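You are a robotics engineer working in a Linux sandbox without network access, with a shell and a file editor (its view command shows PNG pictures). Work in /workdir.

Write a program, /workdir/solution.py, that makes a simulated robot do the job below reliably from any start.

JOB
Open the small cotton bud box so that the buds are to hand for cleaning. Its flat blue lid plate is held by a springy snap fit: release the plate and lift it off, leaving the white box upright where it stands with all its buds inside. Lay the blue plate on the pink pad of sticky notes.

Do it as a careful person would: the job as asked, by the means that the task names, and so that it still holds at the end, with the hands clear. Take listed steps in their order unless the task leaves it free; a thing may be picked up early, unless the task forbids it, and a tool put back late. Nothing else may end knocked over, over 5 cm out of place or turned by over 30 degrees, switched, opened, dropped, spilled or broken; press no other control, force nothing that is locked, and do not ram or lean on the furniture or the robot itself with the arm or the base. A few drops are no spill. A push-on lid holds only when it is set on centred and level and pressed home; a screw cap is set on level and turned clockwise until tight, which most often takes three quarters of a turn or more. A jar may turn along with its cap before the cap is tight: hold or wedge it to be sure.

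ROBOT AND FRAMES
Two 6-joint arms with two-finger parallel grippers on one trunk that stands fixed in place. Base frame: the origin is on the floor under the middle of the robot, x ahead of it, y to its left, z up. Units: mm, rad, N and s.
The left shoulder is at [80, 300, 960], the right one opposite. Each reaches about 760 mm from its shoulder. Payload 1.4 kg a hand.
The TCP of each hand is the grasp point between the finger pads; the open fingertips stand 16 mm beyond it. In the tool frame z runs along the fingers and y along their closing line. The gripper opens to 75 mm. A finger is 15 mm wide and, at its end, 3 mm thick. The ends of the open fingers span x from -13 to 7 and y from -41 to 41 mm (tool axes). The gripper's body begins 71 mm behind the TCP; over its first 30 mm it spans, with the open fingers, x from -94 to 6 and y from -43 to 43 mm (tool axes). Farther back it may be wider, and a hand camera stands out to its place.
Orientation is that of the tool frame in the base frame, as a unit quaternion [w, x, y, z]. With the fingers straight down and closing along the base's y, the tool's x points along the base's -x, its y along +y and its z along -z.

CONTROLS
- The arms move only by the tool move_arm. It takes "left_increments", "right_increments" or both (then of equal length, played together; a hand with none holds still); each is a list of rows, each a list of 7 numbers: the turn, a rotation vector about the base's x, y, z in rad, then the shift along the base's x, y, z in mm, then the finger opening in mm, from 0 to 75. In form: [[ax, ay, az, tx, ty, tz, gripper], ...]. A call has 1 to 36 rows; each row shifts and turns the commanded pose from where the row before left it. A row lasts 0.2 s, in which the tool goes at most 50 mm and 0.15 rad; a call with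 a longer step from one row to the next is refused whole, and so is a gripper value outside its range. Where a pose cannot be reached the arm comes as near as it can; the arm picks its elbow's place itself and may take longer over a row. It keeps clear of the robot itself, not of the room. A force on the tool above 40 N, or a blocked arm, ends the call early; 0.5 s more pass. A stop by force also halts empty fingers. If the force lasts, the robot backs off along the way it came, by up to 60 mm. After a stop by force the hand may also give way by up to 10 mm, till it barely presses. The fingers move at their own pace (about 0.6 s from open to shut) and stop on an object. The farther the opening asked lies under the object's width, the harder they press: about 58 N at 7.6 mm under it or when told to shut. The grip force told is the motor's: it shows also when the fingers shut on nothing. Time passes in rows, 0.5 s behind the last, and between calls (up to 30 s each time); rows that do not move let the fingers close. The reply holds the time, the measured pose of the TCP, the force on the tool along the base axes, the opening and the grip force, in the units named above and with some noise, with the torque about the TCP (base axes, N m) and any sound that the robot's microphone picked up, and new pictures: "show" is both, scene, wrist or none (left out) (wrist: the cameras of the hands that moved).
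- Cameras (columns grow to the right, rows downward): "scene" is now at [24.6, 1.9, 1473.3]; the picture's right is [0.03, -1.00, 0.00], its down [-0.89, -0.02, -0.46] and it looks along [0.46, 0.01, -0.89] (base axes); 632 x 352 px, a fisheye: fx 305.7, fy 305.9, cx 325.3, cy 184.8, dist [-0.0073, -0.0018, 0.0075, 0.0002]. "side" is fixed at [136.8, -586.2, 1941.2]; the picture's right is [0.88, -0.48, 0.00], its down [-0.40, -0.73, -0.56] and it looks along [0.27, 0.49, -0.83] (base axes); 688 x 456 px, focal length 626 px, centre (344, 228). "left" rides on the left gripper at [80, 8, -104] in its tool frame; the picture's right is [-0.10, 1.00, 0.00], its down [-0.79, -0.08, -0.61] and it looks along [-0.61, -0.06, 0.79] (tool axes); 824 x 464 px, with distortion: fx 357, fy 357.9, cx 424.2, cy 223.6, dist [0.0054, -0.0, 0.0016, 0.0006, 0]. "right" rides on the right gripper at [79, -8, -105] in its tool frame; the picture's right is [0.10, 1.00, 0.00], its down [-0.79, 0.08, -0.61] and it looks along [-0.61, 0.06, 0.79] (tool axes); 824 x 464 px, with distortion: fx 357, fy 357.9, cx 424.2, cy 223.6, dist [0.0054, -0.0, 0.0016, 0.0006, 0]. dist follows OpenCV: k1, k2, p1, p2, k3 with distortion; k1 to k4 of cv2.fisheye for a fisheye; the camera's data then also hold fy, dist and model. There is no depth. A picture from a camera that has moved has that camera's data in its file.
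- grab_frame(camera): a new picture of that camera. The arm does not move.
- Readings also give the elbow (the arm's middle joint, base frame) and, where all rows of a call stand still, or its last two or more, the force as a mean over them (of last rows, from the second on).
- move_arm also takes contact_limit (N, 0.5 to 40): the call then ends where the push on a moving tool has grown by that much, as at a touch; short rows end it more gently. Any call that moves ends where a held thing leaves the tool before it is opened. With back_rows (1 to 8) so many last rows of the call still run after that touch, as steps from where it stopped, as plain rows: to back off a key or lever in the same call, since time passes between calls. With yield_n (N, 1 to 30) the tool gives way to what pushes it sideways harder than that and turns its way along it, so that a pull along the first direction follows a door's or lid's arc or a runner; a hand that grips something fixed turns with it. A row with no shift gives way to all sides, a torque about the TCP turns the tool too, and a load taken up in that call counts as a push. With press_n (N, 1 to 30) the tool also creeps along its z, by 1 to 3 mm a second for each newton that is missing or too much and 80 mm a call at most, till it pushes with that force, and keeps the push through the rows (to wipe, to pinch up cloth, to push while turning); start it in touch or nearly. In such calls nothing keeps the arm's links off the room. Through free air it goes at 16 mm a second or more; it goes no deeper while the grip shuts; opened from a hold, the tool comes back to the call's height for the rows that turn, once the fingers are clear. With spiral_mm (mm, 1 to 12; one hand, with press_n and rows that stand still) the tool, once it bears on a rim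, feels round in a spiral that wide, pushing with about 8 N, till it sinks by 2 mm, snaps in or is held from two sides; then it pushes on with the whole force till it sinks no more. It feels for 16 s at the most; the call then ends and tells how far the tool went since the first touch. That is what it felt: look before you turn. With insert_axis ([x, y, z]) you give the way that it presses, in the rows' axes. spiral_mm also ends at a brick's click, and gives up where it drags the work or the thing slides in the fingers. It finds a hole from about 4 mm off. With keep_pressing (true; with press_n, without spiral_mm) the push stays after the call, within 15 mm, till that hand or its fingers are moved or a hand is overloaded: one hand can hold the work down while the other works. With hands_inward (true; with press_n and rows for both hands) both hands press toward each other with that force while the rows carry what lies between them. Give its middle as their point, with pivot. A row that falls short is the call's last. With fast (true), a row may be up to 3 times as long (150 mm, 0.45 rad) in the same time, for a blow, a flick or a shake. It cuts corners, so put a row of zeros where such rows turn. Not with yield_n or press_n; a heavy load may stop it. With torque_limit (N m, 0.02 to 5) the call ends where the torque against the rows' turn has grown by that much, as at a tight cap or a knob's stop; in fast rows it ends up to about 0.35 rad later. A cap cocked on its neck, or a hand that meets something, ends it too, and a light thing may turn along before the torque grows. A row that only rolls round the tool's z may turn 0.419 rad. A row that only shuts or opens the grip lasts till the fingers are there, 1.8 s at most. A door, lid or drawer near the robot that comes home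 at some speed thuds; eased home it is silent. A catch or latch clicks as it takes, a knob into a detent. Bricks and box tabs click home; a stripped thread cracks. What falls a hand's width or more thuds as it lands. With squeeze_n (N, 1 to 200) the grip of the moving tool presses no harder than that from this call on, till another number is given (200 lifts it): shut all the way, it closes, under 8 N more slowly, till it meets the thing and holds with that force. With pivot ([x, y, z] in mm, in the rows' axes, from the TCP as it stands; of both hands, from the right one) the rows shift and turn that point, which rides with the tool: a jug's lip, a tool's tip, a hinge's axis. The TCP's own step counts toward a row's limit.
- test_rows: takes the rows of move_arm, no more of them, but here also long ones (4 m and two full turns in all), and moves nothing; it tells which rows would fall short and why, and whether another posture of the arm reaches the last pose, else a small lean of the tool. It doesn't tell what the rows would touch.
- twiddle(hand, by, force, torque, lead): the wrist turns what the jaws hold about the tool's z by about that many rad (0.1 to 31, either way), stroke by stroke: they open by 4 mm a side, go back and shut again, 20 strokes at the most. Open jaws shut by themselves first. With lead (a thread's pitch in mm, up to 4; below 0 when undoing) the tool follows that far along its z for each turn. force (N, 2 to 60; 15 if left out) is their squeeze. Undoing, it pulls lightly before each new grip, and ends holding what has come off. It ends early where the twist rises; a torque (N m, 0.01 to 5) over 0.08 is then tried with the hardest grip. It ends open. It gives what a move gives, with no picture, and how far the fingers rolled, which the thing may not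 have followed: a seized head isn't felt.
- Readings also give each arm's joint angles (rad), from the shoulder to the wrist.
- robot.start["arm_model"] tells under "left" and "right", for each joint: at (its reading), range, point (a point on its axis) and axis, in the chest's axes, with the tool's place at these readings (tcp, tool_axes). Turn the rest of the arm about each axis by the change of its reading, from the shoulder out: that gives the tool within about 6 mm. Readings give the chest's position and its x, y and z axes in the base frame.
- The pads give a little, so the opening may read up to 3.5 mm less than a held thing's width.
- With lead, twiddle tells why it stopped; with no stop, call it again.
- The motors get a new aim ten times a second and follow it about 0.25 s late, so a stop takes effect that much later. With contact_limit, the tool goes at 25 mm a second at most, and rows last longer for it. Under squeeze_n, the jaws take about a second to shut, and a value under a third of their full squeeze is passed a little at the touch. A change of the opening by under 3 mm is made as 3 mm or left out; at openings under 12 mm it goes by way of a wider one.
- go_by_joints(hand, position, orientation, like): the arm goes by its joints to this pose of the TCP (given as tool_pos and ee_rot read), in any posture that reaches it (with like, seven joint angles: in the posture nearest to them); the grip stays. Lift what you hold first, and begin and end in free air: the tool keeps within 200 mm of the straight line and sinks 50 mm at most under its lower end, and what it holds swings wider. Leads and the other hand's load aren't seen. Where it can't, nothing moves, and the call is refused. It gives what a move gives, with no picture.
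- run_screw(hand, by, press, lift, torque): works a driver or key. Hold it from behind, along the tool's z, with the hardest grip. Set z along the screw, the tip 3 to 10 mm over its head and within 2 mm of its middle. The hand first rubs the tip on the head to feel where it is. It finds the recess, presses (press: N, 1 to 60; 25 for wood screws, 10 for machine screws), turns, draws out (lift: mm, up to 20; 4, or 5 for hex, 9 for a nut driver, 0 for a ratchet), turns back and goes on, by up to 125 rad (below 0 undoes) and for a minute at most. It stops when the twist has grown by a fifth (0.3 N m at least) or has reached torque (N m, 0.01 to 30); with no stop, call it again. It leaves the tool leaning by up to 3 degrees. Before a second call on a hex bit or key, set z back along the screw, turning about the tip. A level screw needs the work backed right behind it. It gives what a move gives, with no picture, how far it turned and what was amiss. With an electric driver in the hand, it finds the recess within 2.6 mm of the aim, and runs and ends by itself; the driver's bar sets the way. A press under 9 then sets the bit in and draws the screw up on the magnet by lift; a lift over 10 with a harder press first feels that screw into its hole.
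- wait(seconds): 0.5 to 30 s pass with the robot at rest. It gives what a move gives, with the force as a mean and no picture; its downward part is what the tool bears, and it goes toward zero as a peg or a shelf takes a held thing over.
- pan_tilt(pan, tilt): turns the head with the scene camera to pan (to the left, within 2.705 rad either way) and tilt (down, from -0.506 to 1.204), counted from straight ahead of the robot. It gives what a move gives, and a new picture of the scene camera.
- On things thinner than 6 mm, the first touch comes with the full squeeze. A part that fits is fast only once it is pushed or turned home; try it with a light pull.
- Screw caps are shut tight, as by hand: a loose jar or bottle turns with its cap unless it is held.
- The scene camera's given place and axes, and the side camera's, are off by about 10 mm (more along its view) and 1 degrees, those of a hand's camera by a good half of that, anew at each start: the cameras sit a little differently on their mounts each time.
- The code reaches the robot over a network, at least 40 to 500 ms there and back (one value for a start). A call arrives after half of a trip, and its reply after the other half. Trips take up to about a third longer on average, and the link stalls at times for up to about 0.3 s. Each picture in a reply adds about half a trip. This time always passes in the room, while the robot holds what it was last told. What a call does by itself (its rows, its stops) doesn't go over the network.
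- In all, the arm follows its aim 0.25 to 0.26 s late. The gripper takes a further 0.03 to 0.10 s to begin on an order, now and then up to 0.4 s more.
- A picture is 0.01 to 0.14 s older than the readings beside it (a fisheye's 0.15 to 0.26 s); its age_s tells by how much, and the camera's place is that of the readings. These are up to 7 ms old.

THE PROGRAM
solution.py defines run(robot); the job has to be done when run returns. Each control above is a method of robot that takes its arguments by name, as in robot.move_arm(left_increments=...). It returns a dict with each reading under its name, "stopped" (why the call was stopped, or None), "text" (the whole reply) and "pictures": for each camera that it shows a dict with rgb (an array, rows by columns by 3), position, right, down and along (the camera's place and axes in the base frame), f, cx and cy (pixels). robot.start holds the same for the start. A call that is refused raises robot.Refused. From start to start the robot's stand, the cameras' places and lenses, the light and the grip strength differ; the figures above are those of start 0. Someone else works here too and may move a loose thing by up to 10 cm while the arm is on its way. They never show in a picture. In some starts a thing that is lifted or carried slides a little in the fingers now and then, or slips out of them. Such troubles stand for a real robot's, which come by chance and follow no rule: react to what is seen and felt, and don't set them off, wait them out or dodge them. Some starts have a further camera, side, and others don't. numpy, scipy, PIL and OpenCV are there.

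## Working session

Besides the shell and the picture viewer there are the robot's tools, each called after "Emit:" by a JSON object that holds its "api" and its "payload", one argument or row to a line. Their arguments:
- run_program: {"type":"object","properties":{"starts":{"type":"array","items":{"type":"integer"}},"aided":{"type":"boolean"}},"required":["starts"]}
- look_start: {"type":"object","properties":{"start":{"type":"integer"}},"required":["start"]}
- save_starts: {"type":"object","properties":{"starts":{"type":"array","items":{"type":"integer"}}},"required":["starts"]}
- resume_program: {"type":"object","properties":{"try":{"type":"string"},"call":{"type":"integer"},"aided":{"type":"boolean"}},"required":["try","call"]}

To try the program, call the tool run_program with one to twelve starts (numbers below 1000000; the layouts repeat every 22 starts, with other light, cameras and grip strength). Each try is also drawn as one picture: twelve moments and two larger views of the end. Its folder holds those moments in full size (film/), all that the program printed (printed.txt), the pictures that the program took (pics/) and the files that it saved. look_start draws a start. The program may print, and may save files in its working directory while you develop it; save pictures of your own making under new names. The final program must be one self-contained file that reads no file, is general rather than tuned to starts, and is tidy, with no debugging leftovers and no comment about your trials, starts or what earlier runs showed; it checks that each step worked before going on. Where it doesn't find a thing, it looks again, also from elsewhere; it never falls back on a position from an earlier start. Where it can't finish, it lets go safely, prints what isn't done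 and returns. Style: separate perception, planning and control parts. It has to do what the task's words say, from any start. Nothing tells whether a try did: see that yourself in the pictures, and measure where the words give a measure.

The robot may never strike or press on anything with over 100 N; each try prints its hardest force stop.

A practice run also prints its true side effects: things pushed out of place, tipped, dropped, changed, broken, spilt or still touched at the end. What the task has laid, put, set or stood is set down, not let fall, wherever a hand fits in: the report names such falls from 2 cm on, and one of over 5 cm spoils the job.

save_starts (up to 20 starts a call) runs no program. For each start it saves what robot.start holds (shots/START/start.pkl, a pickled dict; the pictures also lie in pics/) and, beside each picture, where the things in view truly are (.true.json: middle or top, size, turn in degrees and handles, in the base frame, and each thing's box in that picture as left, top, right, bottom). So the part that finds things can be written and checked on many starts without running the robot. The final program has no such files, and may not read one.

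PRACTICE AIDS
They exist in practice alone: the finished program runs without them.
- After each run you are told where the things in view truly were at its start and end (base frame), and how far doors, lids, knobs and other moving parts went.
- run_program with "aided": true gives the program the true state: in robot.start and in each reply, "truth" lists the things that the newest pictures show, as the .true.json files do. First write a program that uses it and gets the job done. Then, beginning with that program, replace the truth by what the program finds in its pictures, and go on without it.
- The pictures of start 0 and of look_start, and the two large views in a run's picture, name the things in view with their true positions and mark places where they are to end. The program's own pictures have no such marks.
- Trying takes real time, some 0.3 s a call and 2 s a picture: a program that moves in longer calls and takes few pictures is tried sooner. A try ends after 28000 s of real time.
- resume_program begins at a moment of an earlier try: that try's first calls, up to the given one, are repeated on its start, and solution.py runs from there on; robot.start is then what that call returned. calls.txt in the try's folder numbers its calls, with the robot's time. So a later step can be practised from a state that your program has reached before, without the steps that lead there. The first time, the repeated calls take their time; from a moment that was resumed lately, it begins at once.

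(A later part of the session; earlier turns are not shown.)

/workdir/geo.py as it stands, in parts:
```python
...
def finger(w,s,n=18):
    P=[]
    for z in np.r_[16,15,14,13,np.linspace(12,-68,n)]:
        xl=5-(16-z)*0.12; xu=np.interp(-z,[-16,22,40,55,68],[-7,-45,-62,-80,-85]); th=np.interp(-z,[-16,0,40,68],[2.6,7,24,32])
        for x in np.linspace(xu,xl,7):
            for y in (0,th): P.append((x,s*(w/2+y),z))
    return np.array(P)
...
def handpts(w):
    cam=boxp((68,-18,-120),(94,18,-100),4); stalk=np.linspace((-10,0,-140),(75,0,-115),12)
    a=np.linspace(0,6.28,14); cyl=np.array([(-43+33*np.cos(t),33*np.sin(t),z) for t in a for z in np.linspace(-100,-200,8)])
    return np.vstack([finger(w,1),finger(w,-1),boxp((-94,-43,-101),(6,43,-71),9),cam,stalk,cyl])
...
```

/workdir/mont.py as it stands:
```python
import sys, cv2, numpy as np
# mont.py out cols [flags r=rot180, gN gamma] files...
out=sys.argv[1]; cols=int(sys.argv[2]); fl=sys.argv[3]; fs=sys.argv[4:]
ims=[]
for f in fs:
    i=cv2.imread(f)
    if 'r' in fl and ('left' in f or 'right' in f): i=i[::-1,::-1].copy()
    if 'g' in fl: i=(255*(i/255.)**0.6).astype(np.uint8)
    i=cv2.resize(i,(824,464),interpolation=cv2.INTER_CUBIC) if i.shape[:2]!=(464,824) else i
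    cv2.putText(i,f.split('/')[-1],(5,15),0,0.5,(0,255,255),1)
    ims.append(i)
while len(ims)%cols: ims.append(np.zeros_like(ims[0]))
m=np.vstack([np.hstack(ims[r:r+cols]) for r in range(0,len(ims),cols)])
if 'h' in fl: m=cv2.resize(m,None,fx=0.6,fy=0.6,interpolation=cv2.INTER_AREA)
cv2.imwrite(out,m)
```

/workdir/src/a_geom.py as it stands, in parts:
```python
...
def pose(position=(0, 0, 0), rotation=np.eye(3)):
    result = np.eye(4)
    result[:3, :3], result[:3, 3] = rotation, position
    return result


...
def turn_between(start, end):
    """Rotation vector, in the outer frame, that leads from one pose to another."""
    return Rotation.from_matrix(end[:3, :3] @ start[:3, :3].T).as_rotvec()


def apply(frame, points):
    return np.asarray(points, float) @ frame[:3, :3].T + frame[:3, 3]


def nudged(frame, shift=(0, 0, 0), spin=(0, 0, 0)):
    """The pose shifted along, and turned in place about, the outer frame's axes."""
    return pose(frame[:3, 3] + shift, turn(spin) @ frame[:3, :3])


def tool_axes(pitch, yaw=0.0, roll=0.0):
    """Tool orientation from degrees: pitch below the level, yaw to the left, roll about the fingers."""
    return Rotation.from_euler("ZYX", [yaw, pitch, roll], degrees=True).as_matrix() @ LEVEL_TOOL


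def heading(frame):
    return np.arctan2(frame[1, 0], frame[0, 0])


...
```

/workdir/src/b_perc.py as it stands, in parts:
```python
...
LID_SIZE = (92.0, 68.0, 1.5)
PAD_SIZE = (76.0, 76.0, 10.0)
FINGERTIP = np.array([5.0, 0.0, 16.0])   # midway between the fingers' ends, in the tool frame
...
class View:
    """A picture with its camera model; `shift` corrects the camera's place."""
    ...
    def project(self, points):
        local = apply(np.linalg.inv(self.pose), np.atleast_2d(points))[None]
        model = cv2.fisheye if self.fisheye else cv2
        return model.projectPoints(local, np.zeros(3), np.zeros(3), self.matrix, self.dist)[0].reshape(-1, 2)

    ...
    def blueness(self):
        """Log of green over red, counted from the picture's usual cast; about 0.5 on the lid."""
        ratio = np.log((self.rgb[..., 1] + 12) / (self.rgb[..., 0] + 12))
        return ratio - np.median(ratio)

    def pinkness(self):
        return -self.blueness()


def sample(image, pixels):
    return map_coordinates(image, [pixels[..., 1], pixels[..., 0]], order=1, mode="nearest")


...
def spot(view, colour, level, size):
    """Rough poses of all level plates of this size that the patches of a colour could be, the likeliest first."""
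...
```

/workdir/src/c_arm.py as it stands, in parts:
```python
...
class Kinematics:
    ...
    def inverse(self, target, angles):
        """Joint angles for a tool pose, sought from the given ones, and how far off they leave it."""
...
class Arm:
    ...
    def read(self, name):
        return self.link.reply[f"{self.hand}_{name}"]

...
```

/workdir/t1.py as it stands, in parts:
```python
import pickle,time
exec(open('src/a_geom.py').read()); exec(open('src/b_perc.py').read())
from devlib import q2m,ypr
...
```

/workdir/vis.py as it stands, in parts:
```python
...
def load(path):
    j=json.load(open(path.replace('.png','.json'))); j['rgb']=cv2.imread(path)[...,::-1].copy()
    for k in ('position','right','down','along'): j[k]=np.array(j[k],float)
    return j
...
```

View /workdir/start0/pics/000_side.png

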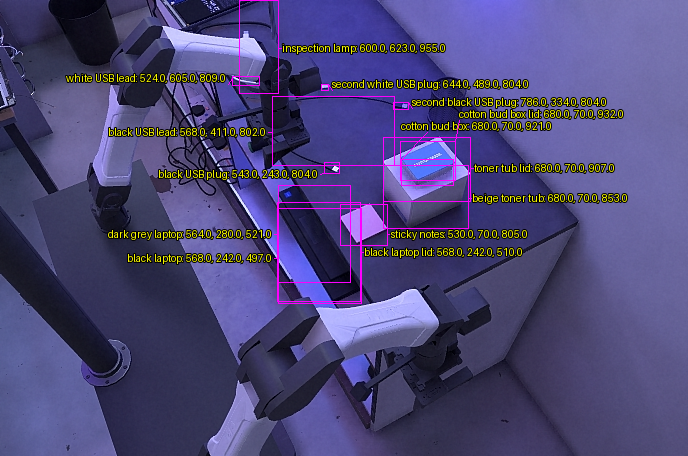

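```bash
cd /workdir; ls runs/024_start0 runs/024_start0/pics runs/024_start0/film runs/023_start0/pics; tail -30 runs/024_start0/calls.txt | cut -c1-150; cat shots/0/pics/000_side.true.json | head -60
```

```text
runs/023_start0/pics:
095_side.json
095_side.png
098_side.json
098_side.png
099_right.json
099_right.png
100_left.json
100_left.png
103_side.json
103_side.png
104_right.json
104_right.png
105_left.json
105_left.png
107_side.json
107_side.png
108_right.json
108_right.png
109_left.json
109_left.png
111_side.json
111_side.png
112_right.json
112_right.png
113_left.json
113_left.png
115_side.json
115_side.png
116_right.json
116_right.png
117_left.json
117_left.png
120_side.json
120_side.png
121_right.json
121_right.png
122_left.json
122_left.png
124_side.json
124_side.png
126_side.json
126_side.png
128_side.json
128_side.png
129_left.json
129_left.png

runs/024_start0:
a.pkl
b.pkl
calls.txt
film
film.png
log.pkl
pics
printed.txt
solution.py
state.pkl

runs/024_start0/film:
00_82s.png
01_87s.png
02_87s.png
03_92s.png
04_98s.png
05_98s.png
06_105s.png
07_105s.png
08_113s.png
09_121s.png
10_121s.png
11_121s.png

runs/024_start0/pics:
114_side.json
114_side.png
117_side.json
117_side.png
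119_side.json
119_side.png
120_left.json
120_left.png
127_side.json
127_side.png
128_left.json
128_left.png
135_side.json
135_side.png
136_left.json
136_left.png
137_right.json
137_right.png
140_side.json
140_side.png
141_left.json
141_left.png
143_side.json
143_side.png
144_left.json
144_left.png
145_right.json
145_right.png
147_side.json
147_side.png
150_side.json
150_side.png
151_left.json
151_left.png
152_right.json
152_right.png
97 93.7 s grab_frame
98 93.8 s grab_frame
99 98.3 s move_arm
100 99.5 s move_arm
101 100.5 s move_arm
102 101.5 s move_arm
103 102.5 s move_arm
104 102.5 s grab_frame
105 102.6 s grab_frame
106 104.8 s move_arm
107 106.2 s move_arm
108 107.4 s move_arm
109 108.6 s move_arm
110 109.8 s move_arm
111 109.9 s grab_frame
112 110.0 s grab_frame
113 110.1 s grab_frame
114 112.8 s move_arm
115 112.9 s grab_frame
116 113.0 s grab_frame
117 115.4 s move_arm
118 115.5 s grab_frame
119 115.6 s grab_frame
120 115.7 s grab_frame
121 118.5 s move_arm
122 118.6 s grab_frame
123 120.8 s move_arm
124 120.9 s grab_frame
125 121.0 s grab_frame
126 121.1 s grab_frame
{"time_s": 0.0, "things": [{"name": "cotton bud box", "centre": [680.0, 70.0, 921.0], "size": [90.0, 66.0, 22.0], "yaw": 0.0, "tilt": 0, "foot_top_z": [910.0, 932.0], "box": [401, 159, 453, 185]}, {"name": "black USB plug", "centre": [543.0, 243.0, 804.0], "size": [34.0, 15.0, 8.0], "yaw": -59.0, "tilt": 0, "foot_top_z": [800.0, 808.0], "box": [324, 162, 339, 173]}, {"name": "black USB lead", "centre": [568.0, 411.0, 802.0], "corners": [[632.0, 455.0, 802.0], [453.0, 479.0, 802.0], [535.0, 258.0, 804.0], [773.0, 345.0, 804.0]], "top_z": 804.0, "box": [272, 96, 394, 165]}, {"name": "sticky notes", "centre": [530.0, 70.0, 805.0], "size": [76.0, 76.0, 10.0], "yaw": 0.0, "tilt": 0, "foot_top_z": [800.0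, 810.0], "box": [340, 204, 387, 245]}, {"name": "second white USB plug", "centre": [644.0, 489.0, 804.0], "size": [34.0, 15.0, 8.0], "yaw": -23.0, "tilt": 0, "foot_top_z": [800.0, 808.0], "box": [321, 84, 328, 90]}, {"name": "white USB lead", "centre": [524.0, 605.0, 809.0], "corners": [[549.0, 748.0, 804.0], [463.0, 638.0, 808.0], [563.0, 523.0, 809.0], [629.0, 496.0, 804.0]], "top_z": 820.0, "box": [232, 76, 259, 85]}, {"name": "toner tub lid", "centre": [680.0, 70.0, 907.0], "size": [143.0, 118.0, 7.0], "yaw": 0.0, "tilt": 0, "foot_top_z": [903.0, 910.0], "box": [383, 137, 470, 201]}, {"name": "cotton bud box lid", "centre": [680.0, 70.0, 932.0], "size": [92.0, 68.0, 5.0], "yaw": 0.0, "tilt": 0, "foot_top_z": [929.0, 934.0], "box": [400, 141, 455, 180]}, {"name": "beige toner tub", "centre": [680.0, 70.0, 853.0], "size": [140.0, 115.0, 106.0], "yaw": 0.0, "tilt": 0, "foot_top_z": [800.0, 906.0], "box": [383, 165, 468, 228]}, {"name": "inspection lamp", "centre": [600.0, 623.0, 955.0], "size": [265.0, 140.0, 310.0], "yaw": 20.0, "tilt": 0, "foot_top_z": [800.0, 1110.0], "box": [239, 0, 278, 93]}, {"name": "second black USB plug", "centre": [786.0, 334.0, 804.0], "size": [34.0, 15.0, 8.0], "yaw": -42.0, "tilt": 0, "foot_top_z": [800.0, 808.0], "box": [393, 102, 408, 109]}, {"name": "dark grey laptop", "centre": [564.0, 280.0, 521.0], "size": [320.0, 192.0, 15.0], "yaw": -90.0, "tilt": 0, "foot_top_z": [513.0, 528.0], "box": [278, 185, 350, 282]}, {"name": "black laptop lid", "centre": [568.0, 242.0, 510.0], "handles": [[453.0, 243.0, 510.0]], "moves": "turns", "axis": [0.01, 1.0, 0.0], "pivot": [685.0, 240.0, 508.0], "now": -0.0, "shut_open": [0.0, 135.0], "box": [277, 202, 360, 301]}, {"name": "black laptop", "centre": [568.0, 242.0, 497.0], "size": [340.0, 235.0, 15.0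], "yaw": -91.0, "tilt": 0, "foot_top_z": [490.0, 505.0], "box": [278, 208, 361, 303]}]}
```

```bash
cd /workdir; P=runs/024_start0/pics; python mont.py m0.png 2 rg $P/120_left.png $P/128_left.png $P/136_left.png $P/137_right.png $P/141_left.png $P/144_left.png
```

```text
(no output)
```

View /workdir/m0.png

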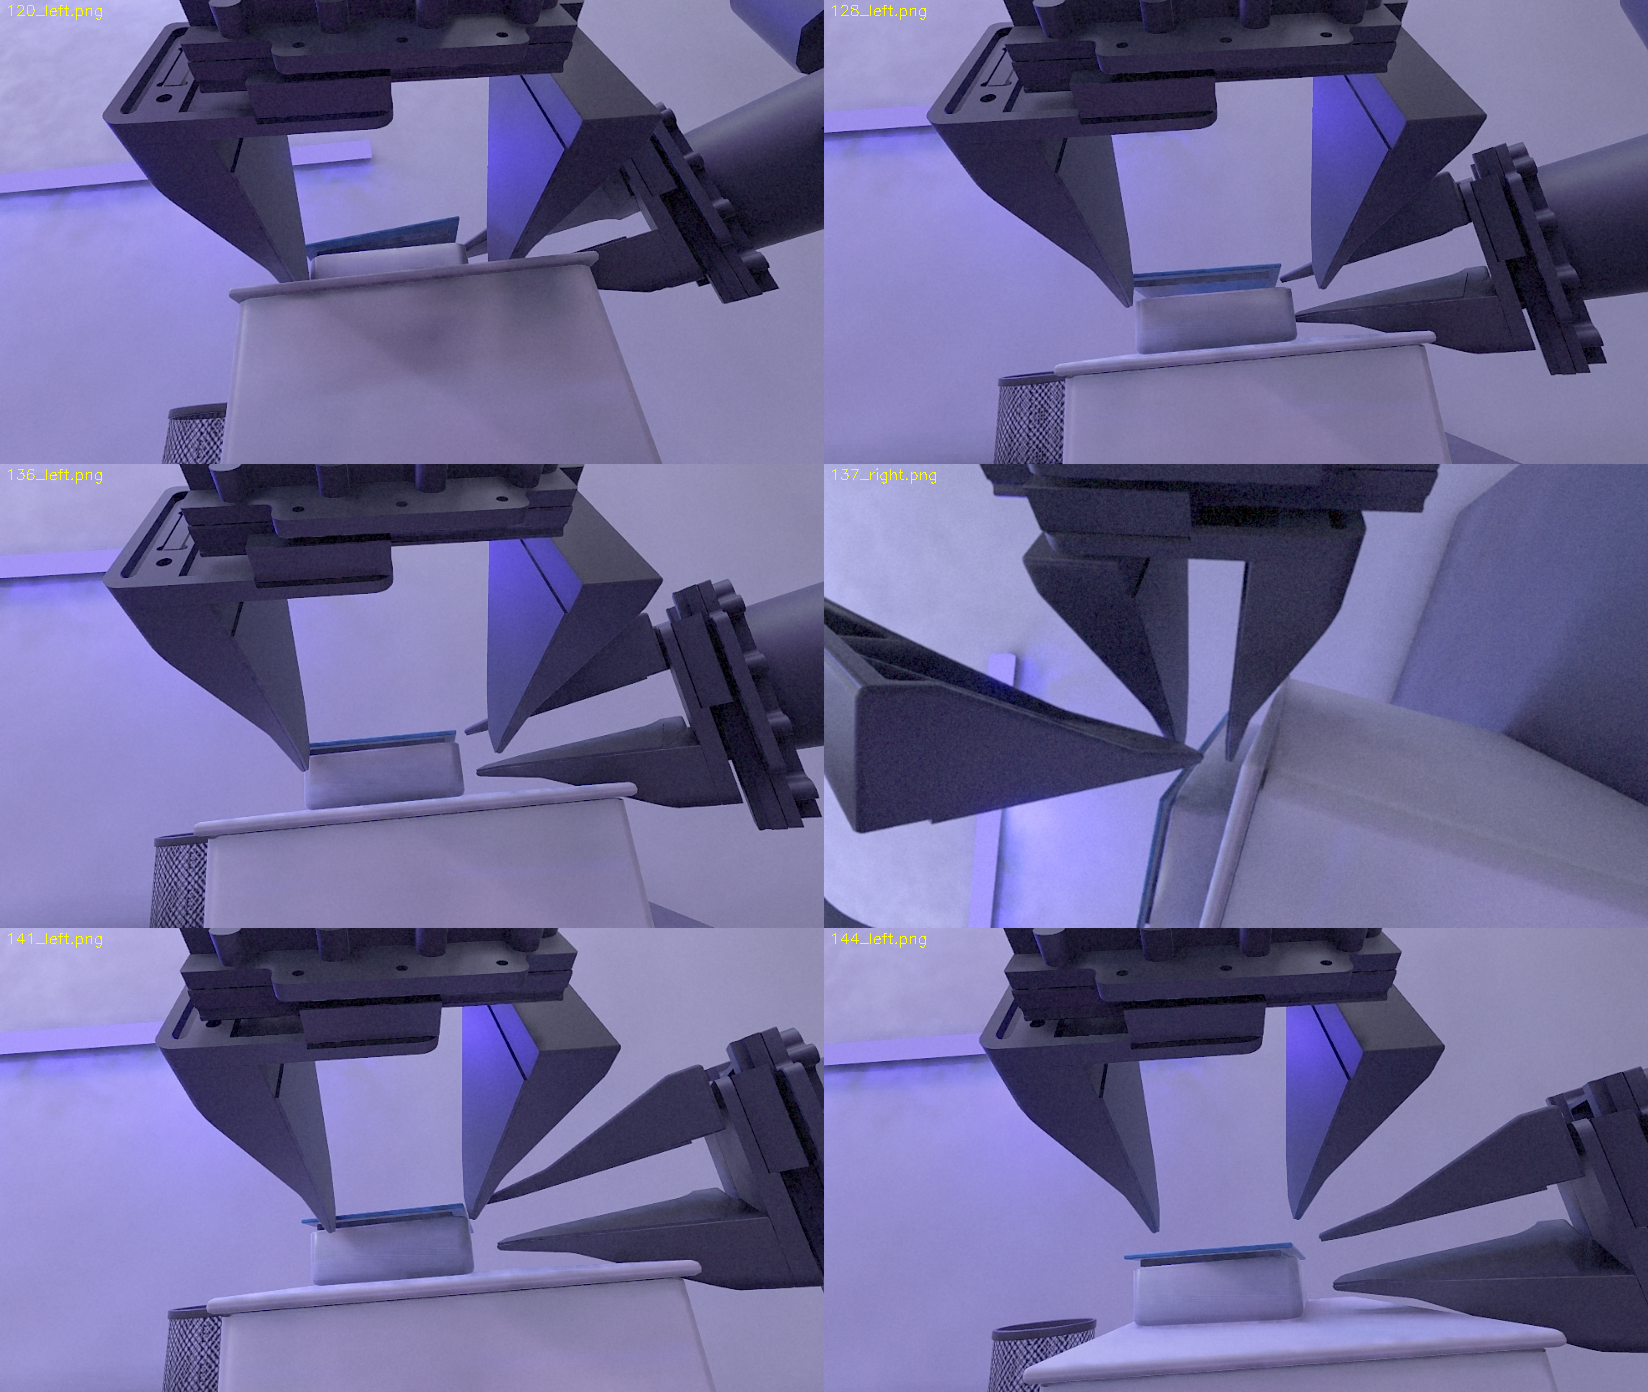

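```bash
cd /workdir; cat > t6.py <<'E'
import pickle,glob,json
for f in 'a_geom b_perc c_arm'.split(): exec(open(f'src/{f}.py').read())
np.set_printoptions(precision=1,suppress=True,linewidth=170)
def test(pic,tr,tag):
    v=View(pic); T={t['name']:np.array(t['centre']) for t in tr}
    out=[]
    for col,lev,size,name,dz in ((v.blueness(),0.2,LID_SIZE,'cotton bud box lid',2),(v.pinkness(),0.1,PAD_SIZE,'sticky notes',5)):
        fs=spot(v,col,lev,size)
        if name in T:
            px=v.project(T[name]+[0,0,dz]+np.array([[0,0,0],[20,20,0],[-20,-20,0],[20,-20,0]])); val=sample(cv2.GaussianBlur(col,(0,0),1.5),px)
            out.append(f"{np.median(val):.2f} n{len(fs)} "+(f"{fs[0][:3,3]-T[name]-[0,0,dz]} y{np.degrees(heading(fs[0])):.0f}" if fs else 'NONE'))
        else: out.append('not in view n%d'%len(fs))
    print(tag,' | '.join(out))
for k in range(1,9):
    d=pickle.load(open(f'runs/025_start{k}/scene.pkl','rb')); tr=d['truth']; tr=tr['things'] if isinstance(tr,dict) else tr
    test(d['pic'],tr,f'r{k}')
for k in range(22):
    S=pickle.load(open(f'shots/{k}/start.pkl','rb')); tr=json.load(open(f'shots/{k}/pics/000_scene.true.json'))['things']
    test(S['pictures']['scene'],tr,f's{k}')
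E
python t6.py; python mont.py m0.png 3 h $(for k in 1 2 3 4 5 6; do ls runs/025_start$k/pics/*scene.png | head -1; done)
```

```text
r1 0.33 n1 [ -9.2 -17.6  11. ] y1 | 0.29 n0 NONE
r2 0.56 n1 [ 4.6 -2.2  1.9] y-1 | 0.29 n0 NONE
r3 0.27 n1 [ -2.6  16.8 -10.2] y-1 | 0.27 n1 [-139.5   -9.7  201.2] y-8
r4 0.42 n1 [-14.7  11.3  12.9] y-0 | 0.28 n0 NONE
r5 0.33 n1 [ 19.7 -13.9  10.8] y-1 | 0.26 n1 [-118.2  -19.4  206.4] y-4
r6 0.42 n1 [  5.4   0.2 -15.5] y1 | 0.28 n0 NONE
r7 0.41 n1 [ 21.5   6.2 -25.9] y-0 | 0.27 n1 [-152.5   -6.5  199.2] y-1
r8 0.57 n1 [-5.9 -2.3 10.6] y-1 | 0.29 n1 [-120.9  -13.1  191.3] y0
s0 0.20 n1 [-16.4  10.4  41. ] y1 | 0.28 n0 NONE
s1 0.28 n1 [-11.6 -20.2  13.1] y-2 | 0.30 n0 NONE
s2 0.46 n1 [-3.1 -3.7 -3.7] y-1 | 0.29 n1 [-163.8   -6.2  217.7] y-2
s3 0.40 n1 [-0.9 10.   2.8] y0 | 0.31 n0 NONE
s4 0.36 n1 [-31.4  11.   26.3] y1 | 0.30 n0 NONE
s5 0.33 n1 [  7.  -26.   15.7] y1 | 0.23 n0 NONE
s6 0.37 n1 [-8.2 -5.8 -3.1] y0 | 0.26 n0 NONE
s7 0.40 n1 [ 7.9  1.1 -4.3] y1 | 0.27 n0 NONE
s8 0.40 n1 [ -0.  -15.4   7.2] y1 | 0.32 n0 NONE
s9 0.32 n1 [-2.4  9.7  3.5] y-0 | 0.27 n0 NONE
s10 0.55 n1 [-34.2  -8.1  25.1] y-0 | 0.30 n0 NONE
s11 0.30 n1 [-12.2 -14.3  32.7] y-1 | 0.27 n0 NONE
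s12 0.47 n1 [-26.9   2.3  15.9] y-2 | 0.29 n0 NONE
s13 0.49 n1 [-19.4   3.2  45.1] y1 | 0.31 n0 NONE
s14 0.49 n1 [-13.5   1.6  23.1] y1 | 0.28 n0 NONE
s15 0.22 n1 [-12.8  12.2  41.7] y1 | 0.28 n1 [-138.7   -9.3  243.9] y-8
s16 0.40 n1 [-2.  -4.4 35.8] y-0 | 0.29 n1 [-149.   -22.2  237.6] y-6
s17 0.42 n1 [-6.5 -6.9 20. ] y0 | 0.27 n1 [-175.3  -29.7  245.4] y0
s18 0.40 n1 [-2.   2.  31.1] y1 | 0.25 n0 NONE
s19 0.52 n1 [-28.5  -0.2  22.7] y0 | 0.29 n0 NONE
s20 0.51 n1 [-11.2  10.   30.7] y1 | 0.31 n1 [-135.6    9.7  224.4] y-0
s21 0.57 n1 [-10.7  -4.2  16.3] y-1 | 0.29 n1 [-144.2   -4.2  227.1] y0
```

View /workdir/m0.png

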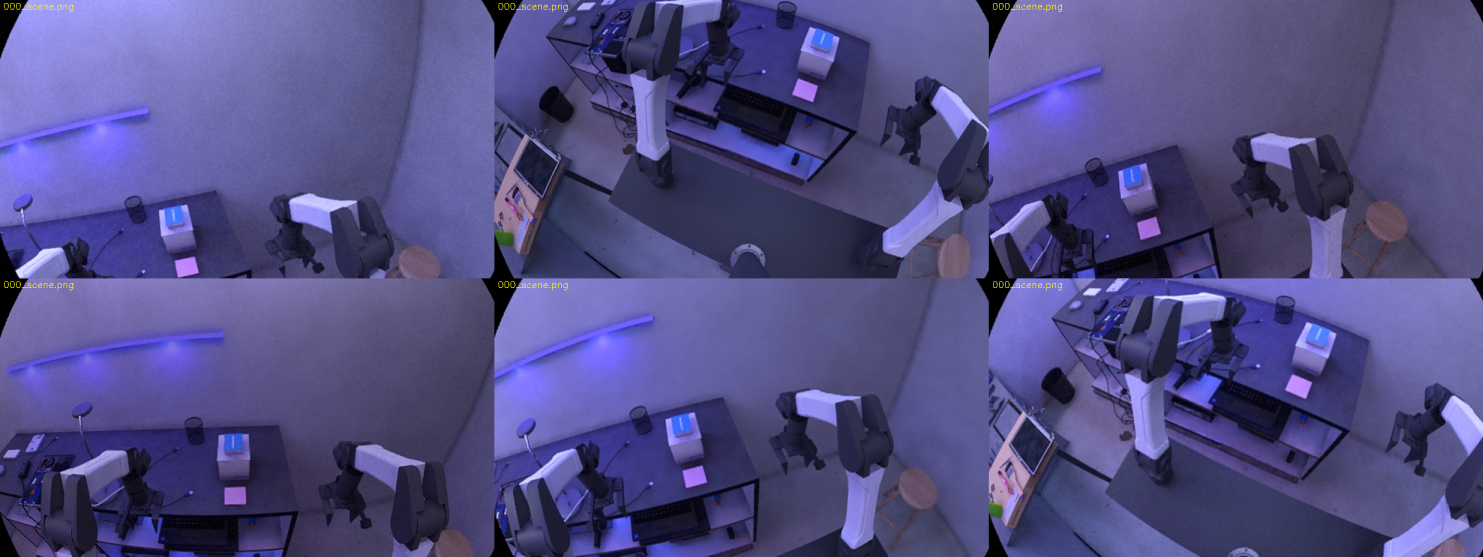

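```bash
cd /workdir; cat > t7.py <<'E'
import pickle,glob,json
for f in 'a_geom b_perc c_arm'.split(): exec(open(f'src/{f}.py').read())
ims=[]
def pink(v):
    r,g=v.rgb[...,0],v.rgb[...,1]
    return (r-g*np.median((r+12)/(g+12)))/np.percentile(r,99.5)
for f in ['runs/025_start2/scene.pkl','runs/025_start3/scene.pkl','runs/025_start2/p0.pkl','runs/025_start2/p1.pkl','runs/025_start3/p1.pkl','runs/025_start5/p1.pkl','runs/025_start6/p0.pkl','runs/025_start8/p1.pkl']:
    d=pickle.load(open(f,'rb')); v=View(d['pic']); rgb=d['pic']['rgb'][...,::-1]; p=np.uint8(np.clip(pink(v)*600+60,0,255)); b=np.uint8(np.clip(v.blueness()*300+100,0,255))
    row=[cv2.resize(x,(550,310)) for x in (rgb,cv2.cvtColor(p,8),cv2.cvtColor(b,8))]
    if 'scene' not in f: row=[x[::-1,::-1] for x in row]
    ims.append(np.hstack(row))
cv2.imwrite('m0.png',cv2.resize(np.vstack(ims),None,fx=0.75,fy=0.75,interpolation=cv2.INTER_AREA))
E
python t7.py
```

```text
(no output)
```

View /workdir/m0.png

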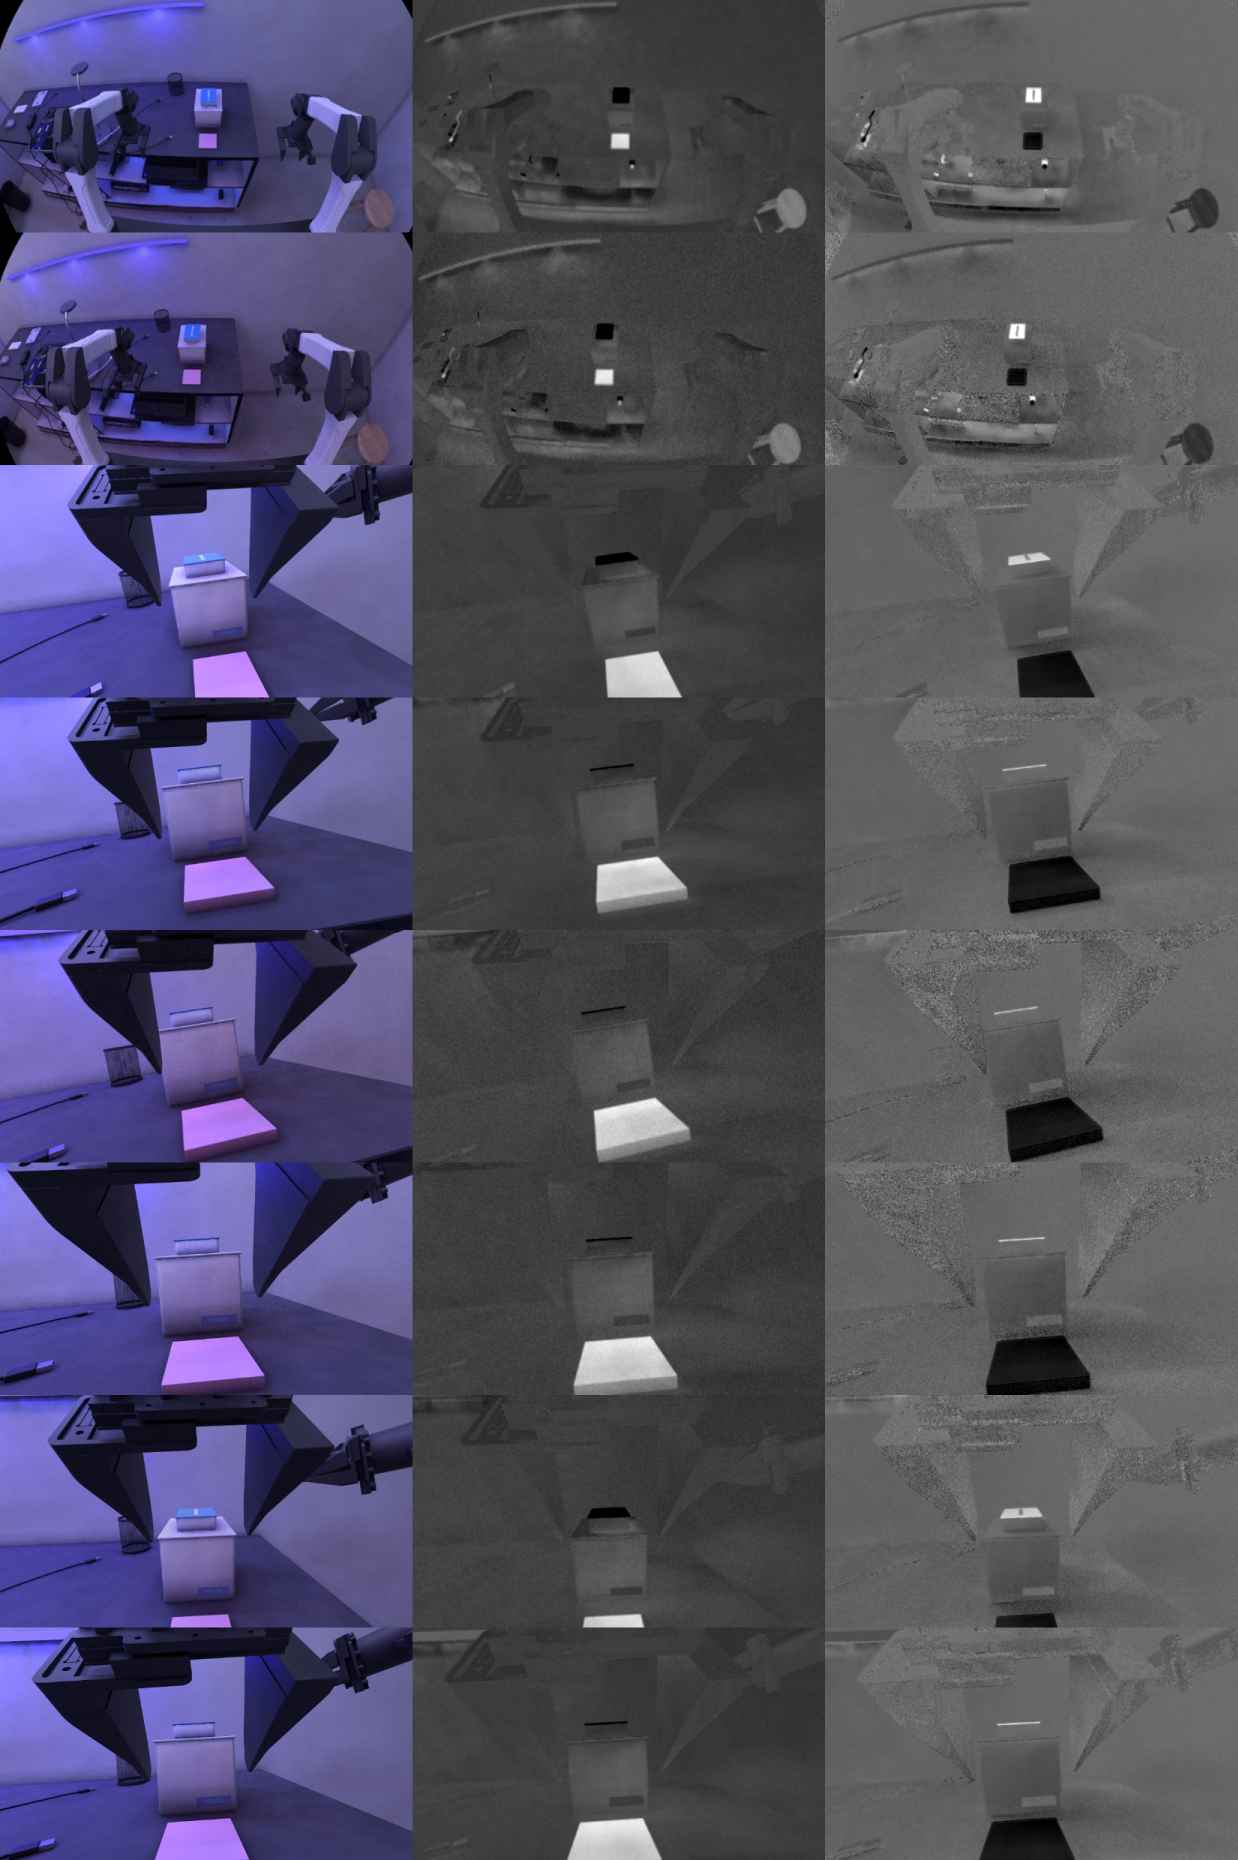

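```bash
cd /workdir; python - <<'E'
import re
s=open('src/b_perc.py').read()
s=s.replace('''    def pinkness(self):
        return -self.blueness()
''','''    def pinkness(self):
        """Excess of red over the picture's usual cast, as a share of its brightest red; about 0.3 on the pad."""
        red, green = self.rgb[..., 0], self.rgb[..., 1]
        return (red - green * np.median((red + 12) / (green + 12))) / np.percentile(red, 99.5)
''')
open('src/b_perc.py','w').write(s)
E
sed -i 's/v.pinkness(),0.1,/v.pinkness(),0.16,/' t6.py; python t6.py | cut -d'|' -f2 | paste - - -; ls runs/018_start0/pics runs/018_start0 runs/017_start0; cat runs/024_start0/pics/128_left.json; cat runs/018_start0/solution.py | sed -n '/^def run/,$p'
```

```text
 0.26 n1 [  5.2 -16.9  -4.3] y-0	 0.27 n1 [ 21.3   1.2 -14.9] y0	 0.21 n1 [  6.9  20.  -20.2] y1
 0.25 n1 [-11.4  12.2  11.3] y0	 0.22 n1 [ 42.9 -15.4 -18.1] y0	 0.25 n1 [  4.7   0.3 -24. ] y0
 0.26 n1 [ 26.8   7.5 -42. ] y0	 0.27 n1 [ 19.5  -5.8 -15.6] y0	 0.24 n1 [-9.7 12.  37.4] y1
 0.27 n0 NONE	 0.27 n1 [ 2.6 -0.3 -6.6] y-1	 0.27 n1 [ 0.5 11.7  8.8] y-1
 0.27 n1 [-15.4  12.1  14.3] y1	 0.18 n1 [ 19.2 -27.    6.6] y1	 0.23 n1 [-7.6 -5.  -5. ] y-1
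 0.26 n1 [-5.9  0.4 12.6] y-0	 0.29 n0 NONE	 0.26 n1 [-6.5  8.9  8.3] y0
 0.27 n1 [-18.4  -8.5  12.1] y1	 0.23 n1 [ -7.6 -15.8  31. ] y-1	 0.25 n1 [-15.1   5.6   5.3] y0
 0.25 n0 NONE	 0.22 n0 NONE	 0.23 n1 [ 2.9 13.9 32.3] y0
 0.26 n1 [ 3.  -3.9 38.8] y-0	 0.26 n1 [ 6.8 -4.4  7.4] y0	 0.24 n1 [ 8.9  3.5 22.8] y-0
 0.27 n1 [-27.1  -1.   23.1] y1	 0.28 n1 [ 2.5  6.5 20.8] y1	 0.28 n1 [ 2.8 -3.5  7. ] y1
runs/017_start0:
a.pkl
al.pkl
calls.txt
film
film.png
log.pkl
o.pkl
pics
printed.txt
solution.py
v.pkl

runs/018_start0:
calls.txt
film
film.png
log.pkl
o3.pkl
pics
printed.txt
solution.py
state.pkl

runs/018_start0/pics:
063_right.json
063_right.png
064_side.json
064_side.png
066_side.json
066_side.png
{"position": [498.4, 71.0, 913.3], "right": [-0.0097, 0.9999, 0.003], "down": [-0.2981, -0.0058, 0.9545], "along": [0.9545, 0.0084, 0.2982], "f": 357.0, "cx": 424.2, "cy": 223.6, "fy": 357.9, "dist": [0.0054, -0.0, 0.0016, 0.0006, 0], "model": "radial", "age_s": 0.016}def run(robot):
    link,A,B,kw=load_state(robot,'014_start0/state.pkl'); LA=kw['LA']
    A.reach(LA@pose((-61.5,0,-15),tool_axes(9)),2,0.7)
    B.reach(pose((680,70,934))@pose((-28,-80,32),tool_axes(20,66)),10,3)
    A.reach(LA@pose((-61.5,0,-17),tool_axes(9)),1,0.7,2)
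    A.grip(55,12,rows=3); show(A,'grip',LA); snap(B,'o3'); truth(link)
    A.grip(55,40,rows=3); show(A,'grip',LA); truth(link)
    save_state(link,(A,B),LA=LA)
```

```bash
cd /workdir; P=runs/024_start0/pics; cat > t8.py <<'E'
import sys,json
for f in 'a_geom b_perc c_arm'.split(): exec(open(f'src/{f}.py').read())
def load(p):
    j=json.load(open(p[:-4]+'.json')); j['rgb']=cv2.imread(p)[...,::-1]; return j
if __name__=='__main__':
  ims=[]
  for p in sys.argv[1:]:
    v=View(load(p)); b=v.blueness(); rgb=np.uint8(255*(v.rgb[...,::-1]/255)**0.7)
    row=[x[::-1,::-1][190:360,260:540] for x in (rgb,cv2.cvtColor(np.uint8(np.clip(b*300+60,0,255)),8))]
    ims.append(np.hstack([cv2.resize(x,None,fx=2.5,fy=2.5,interpolation=cv2.INTER_NEAREST) for x in row]))
  cv2.imwrite('m0.png',np.vstack(ims))
E
python t8.py $P/120_left.png $P/128_left.png $P/141_left.png $P/144_left.png
```

```text
(no output)
```

View /workdir/m0.png

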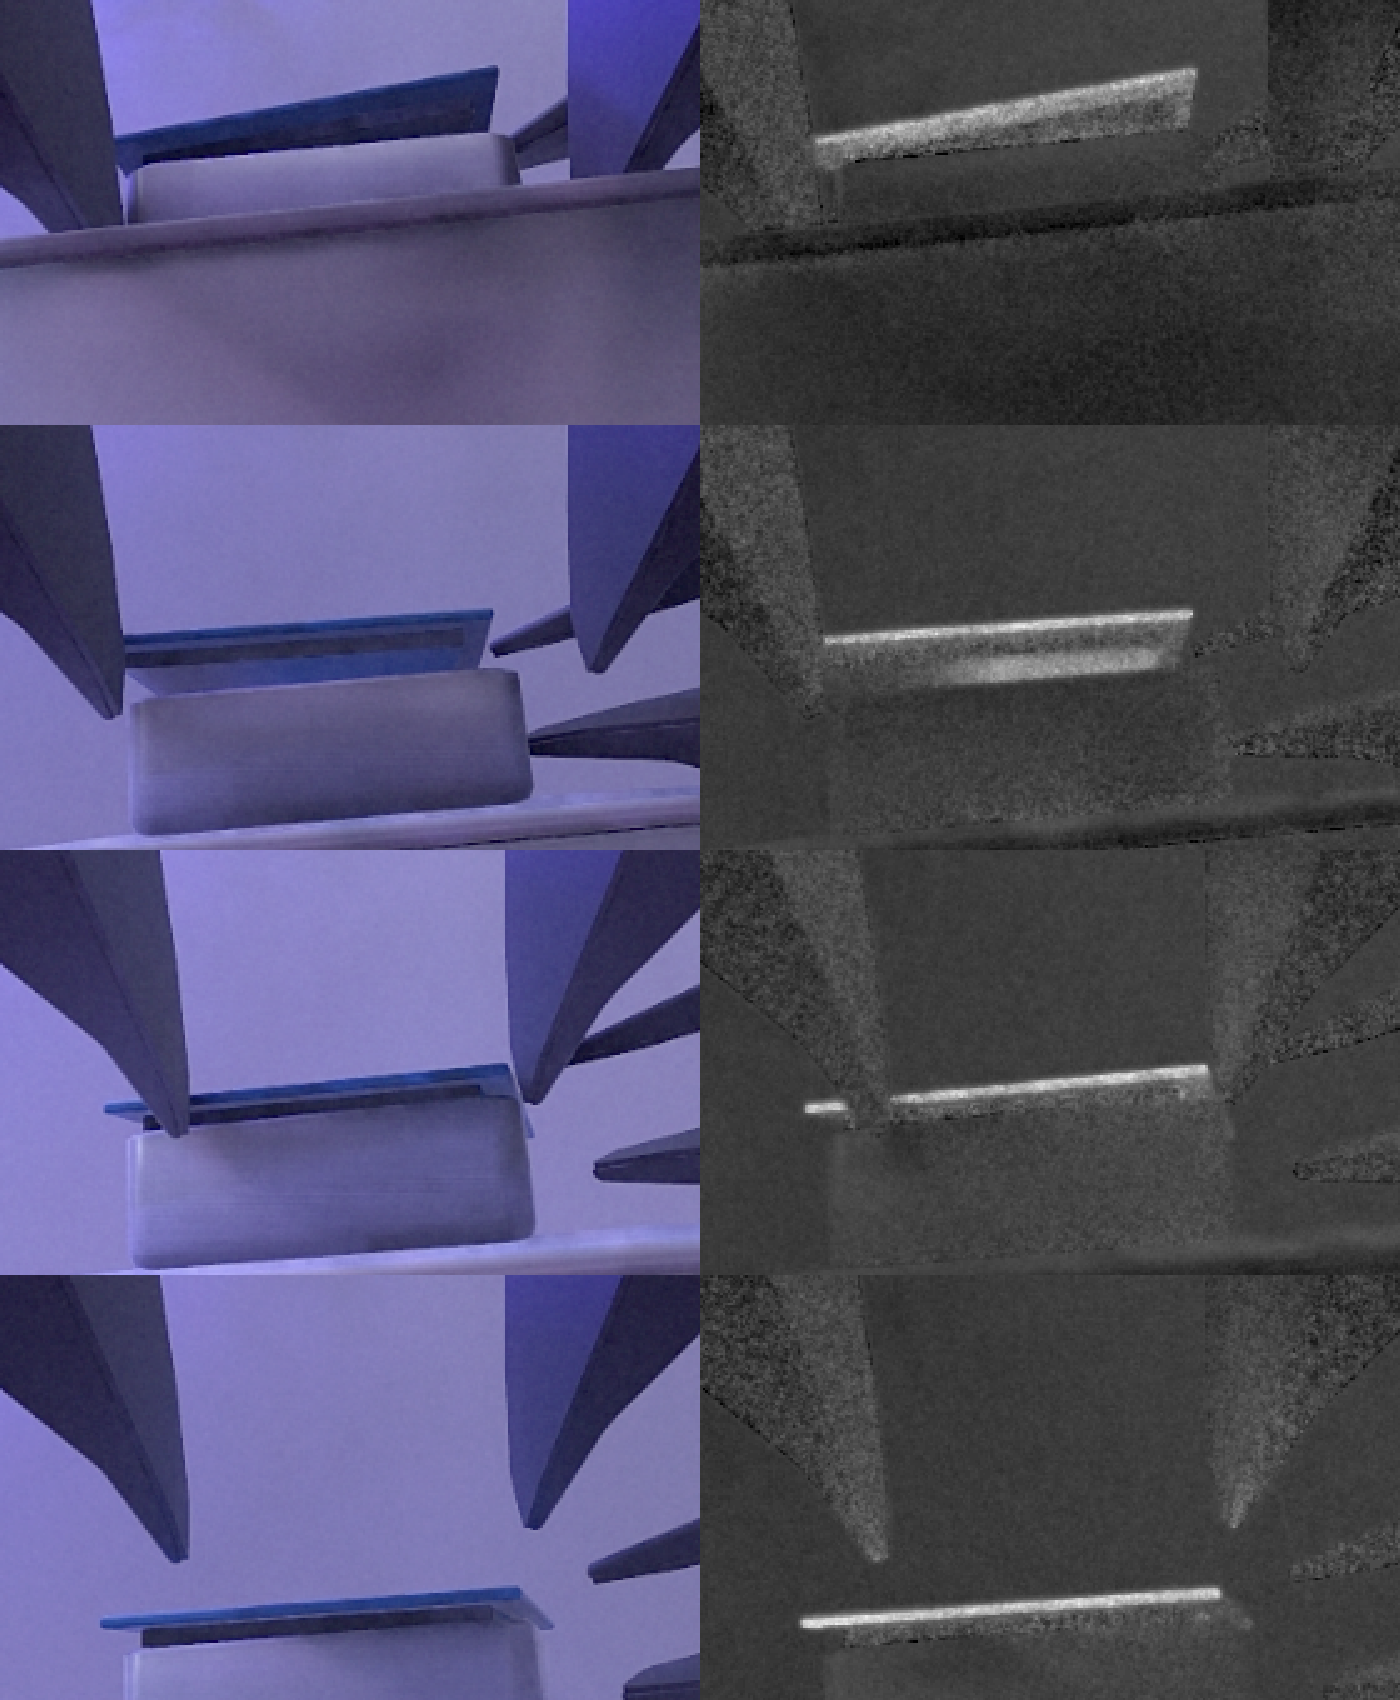

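```bash
cd /workdir; cat > t9.py <<'E'
exec(open('geo.py').read().split("if __name__")[0])
print({h:(KK[h].low,KK[h].high) for h in KK})
def cont(h,T):
    K=KK[h]; s=1 if h=='left' else -1
    P=pose((560,230*s,1080),tool_axes(15,-10*s)); q,e=K.inverse(P,np.array([0.0,0.9,1.0,-0.3,1.6,0]))
    sh,sp=T[:3,3]-P[:3,3],turn_between(P,T)
    for t in np.linspace(0.1,1,10):
        q,e=K.inverse(nudged(P,t*sh,t*sp),q)
    return e,q
def margin(h,T):
    for m in range(0,70,5):
        if cont(h,nudged(T,(m,0,0)))[0]>1: return m-5
    return 70
LAY=[(680,70,934),(730,20,934),(680,20,934)]
if __name__=='__main__':
  print('pryer margins right|left')
  for pitch,yaw,roll in [(8,54,80),(4,54,80),(4,50,80),(4,50,72),(4,45,80),(4,45,70),(0,50,75),(8,45,70),(4,40,75),(8,40,75)]:
    out=[]
    for s,h in ((1,'right'),(-1,'left')):
        R=tool_axes(pitch,yaw*s,roll*s); T=pose(np.array([-8,-31*s,-13])-R@FINGERTIP,R)
        out.append([margin(h,pose(c)@T) for c in LAY])
    print(pitch,yaw,roll,out)
  print('holder left|right')
  for rel,p in [((-220,0,130),50),((-220,0,100),45),((-190,0,100),40),((-150,0,110),42),((-140,0,70),30),((-120,0,70),25),((-45,0,35),16),((-45,0,35),20),((-61,0,-15),9)]:
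    print(rel,p,[[margin(h,pose(c)@pose(rel,tool_axes(p))) for c in LAY] for h in ('left','right')])
  print('desk')
  for p in (40,50,60,70,80,90):
    print(p,[[margin(h,pose(np.array(c)+(-150-40,0,-124+z),tool_axes(p))) for c in LAY] for h in ('left','right') for z in (15,75)])
E
python t9.py
```

```text
{'left': (array([-2.6, -1.5,  0. , -1.5,  0. , -2.1]), array([3. , 2.1, 3.1, 1.5, 3.1, 2.1])), 'right': (array([-2.6, -1.5,  0. , -1.5,  0. , -2.1]), array([3. , 2.1, 3.1, 1.5, 3.1, 2.1]))}
pryer margins right|left
8 54 80 [[40, 0, 50], [60, 5, 55]]
4 54 80 [[40, 5, 55], [70, 10, 60]]
4 50 80 [[50, 15, 70], [70, 20, 70]]
4 50 72 [[50, 15, 70], [70, 20, 70]]
4 45 80 [[70, 25, 70], [70, 35, 70]]
4 45 70 [[70, 30, 70], [70, 35, 70]]
0 50 75 [[55, 15, 70], [70, 20, 70]]
8 45 70 [[60, 25, 70], [70, 30, 70]]
4 40 75 [[70, 40, 70], [70, 45, 70]]
8 40 75 [[70, 35, 70], [70, 45, 70]]
holder left|right
(-220, 0, 130) 50 [[70, -5, 45], [-5, -5, 5]]
(-220, 0, 100) 45 [[70, 50, 70], [10, 15, 70]]
(-190, 0, 100) 40 [[70, 50, 70], [15, 15, 70]]
(-150, 0, 110) 42 [[70, -5, 40], [-5, -5, 5]]
(-140, 0, 70) 30 [[70, 70, 70], [50, 40, 70]]
(-120, 0, 70) 25 [[70, 70, 70], [55, 45, 70]]
(-45, 0, 35) 16 [[70, 45, 70], [30, 20, 70]]
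(-45, 0, 35) 20 [[70, 30, 70], [15, 5, 55]]
(-61, 0, -15) 9 [[70, 70, 70], [70, 70, 70]]
desk
40 [[70, 70, 70], [70, 70, 70], [70, 70, 70], [70, 70, 70]]
50 [[70, 70, 70], [70, 70, 70], [70, 70, 70], [55, 50, 70]]
60 [[70, 50, 70], [70, 30, 70], [30, 20, 70], [5, 0, 50]]
70 [[70, 5, 55], [70, -5, 35], [-5, -5, 25], [-5, -5, 5]]
80 [[40, -5, 10], [20, -5, -5], [-5, -5, -5], [-5, -5, -5]]
90 [[-5, -5, -5], [-5, -5, -5], [-5, -5, -5], [-5, -5, -5]]
```

```bash
cd /workdir; cat > t10.py <<'E'
exec(open('t9.py').read().split("if __name__")[0])
As={'wall':(pose((-61,0,-15),tool_axes(9)),66),'wallopen':(pose((-70,0,-15),tool_axes(9)),75),'stand':(pose((-80,0,15),tool_axes(16)),75),
 'hover':(pose((-44,3,20),tool_axes(16,0,-8)),75),'grasp':(pose((-44,3,9),tool_axes(16,0,-8)),75),'look':(pose((-140,0,70),tool_axes(30)),75)}
trees={k:cKDTree(apply(T,handpts(w))) for k,(T,w) in As.items()}
for pitch,yaw,roll in [(4,54,80),(4,50,80),(4,50,72),(4,46,80),(4,46,72),(4,46,64),(2,46,72)]:
  for tip,w in [((-8,-31,-12),0),((-8,-29,-6),22),((-8,-50,10),0),((-15,-55,28),0),((-8,-85,20),0)]:
    R=tool_axes(pitch,yaw,roll); T=pose(np.array(tip)-R@FINGERTIP,R); P=apply(T,handpts(w))
    F=apply(T,np.vstack([finger(w,1,60),finger(w,-1,60)])); tub=F[(abs(F[:,0])<72)&(abs(F[:,1])<59)]
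    print(pitch,yaw,roll,tip,' '.join(f'{k}:{t.query(P)[0].min():.0f}' for k,t in trees.items()),'tub %.1f'%(tub[:,2].min()+24) if len(tub) else '', margin('right',pose(LAY[1])@T))
E
python t10.py
```

```text
Traceback (most recent call last):
  File "/workdir/t10.py", line 1, in <module>
    exec(open('t9.py').read().split("if __name__")[0])
    ~~~~^^^^^^^^^^^^^^^^^^^^^^^^^^^^^^^^^^^^^^^^^^^^^^
  File "<string>", line 1
    exec(open('geo.py').read().split("
                                     ^
SyntaxError: unterminated string literal (detected at line 1)
```

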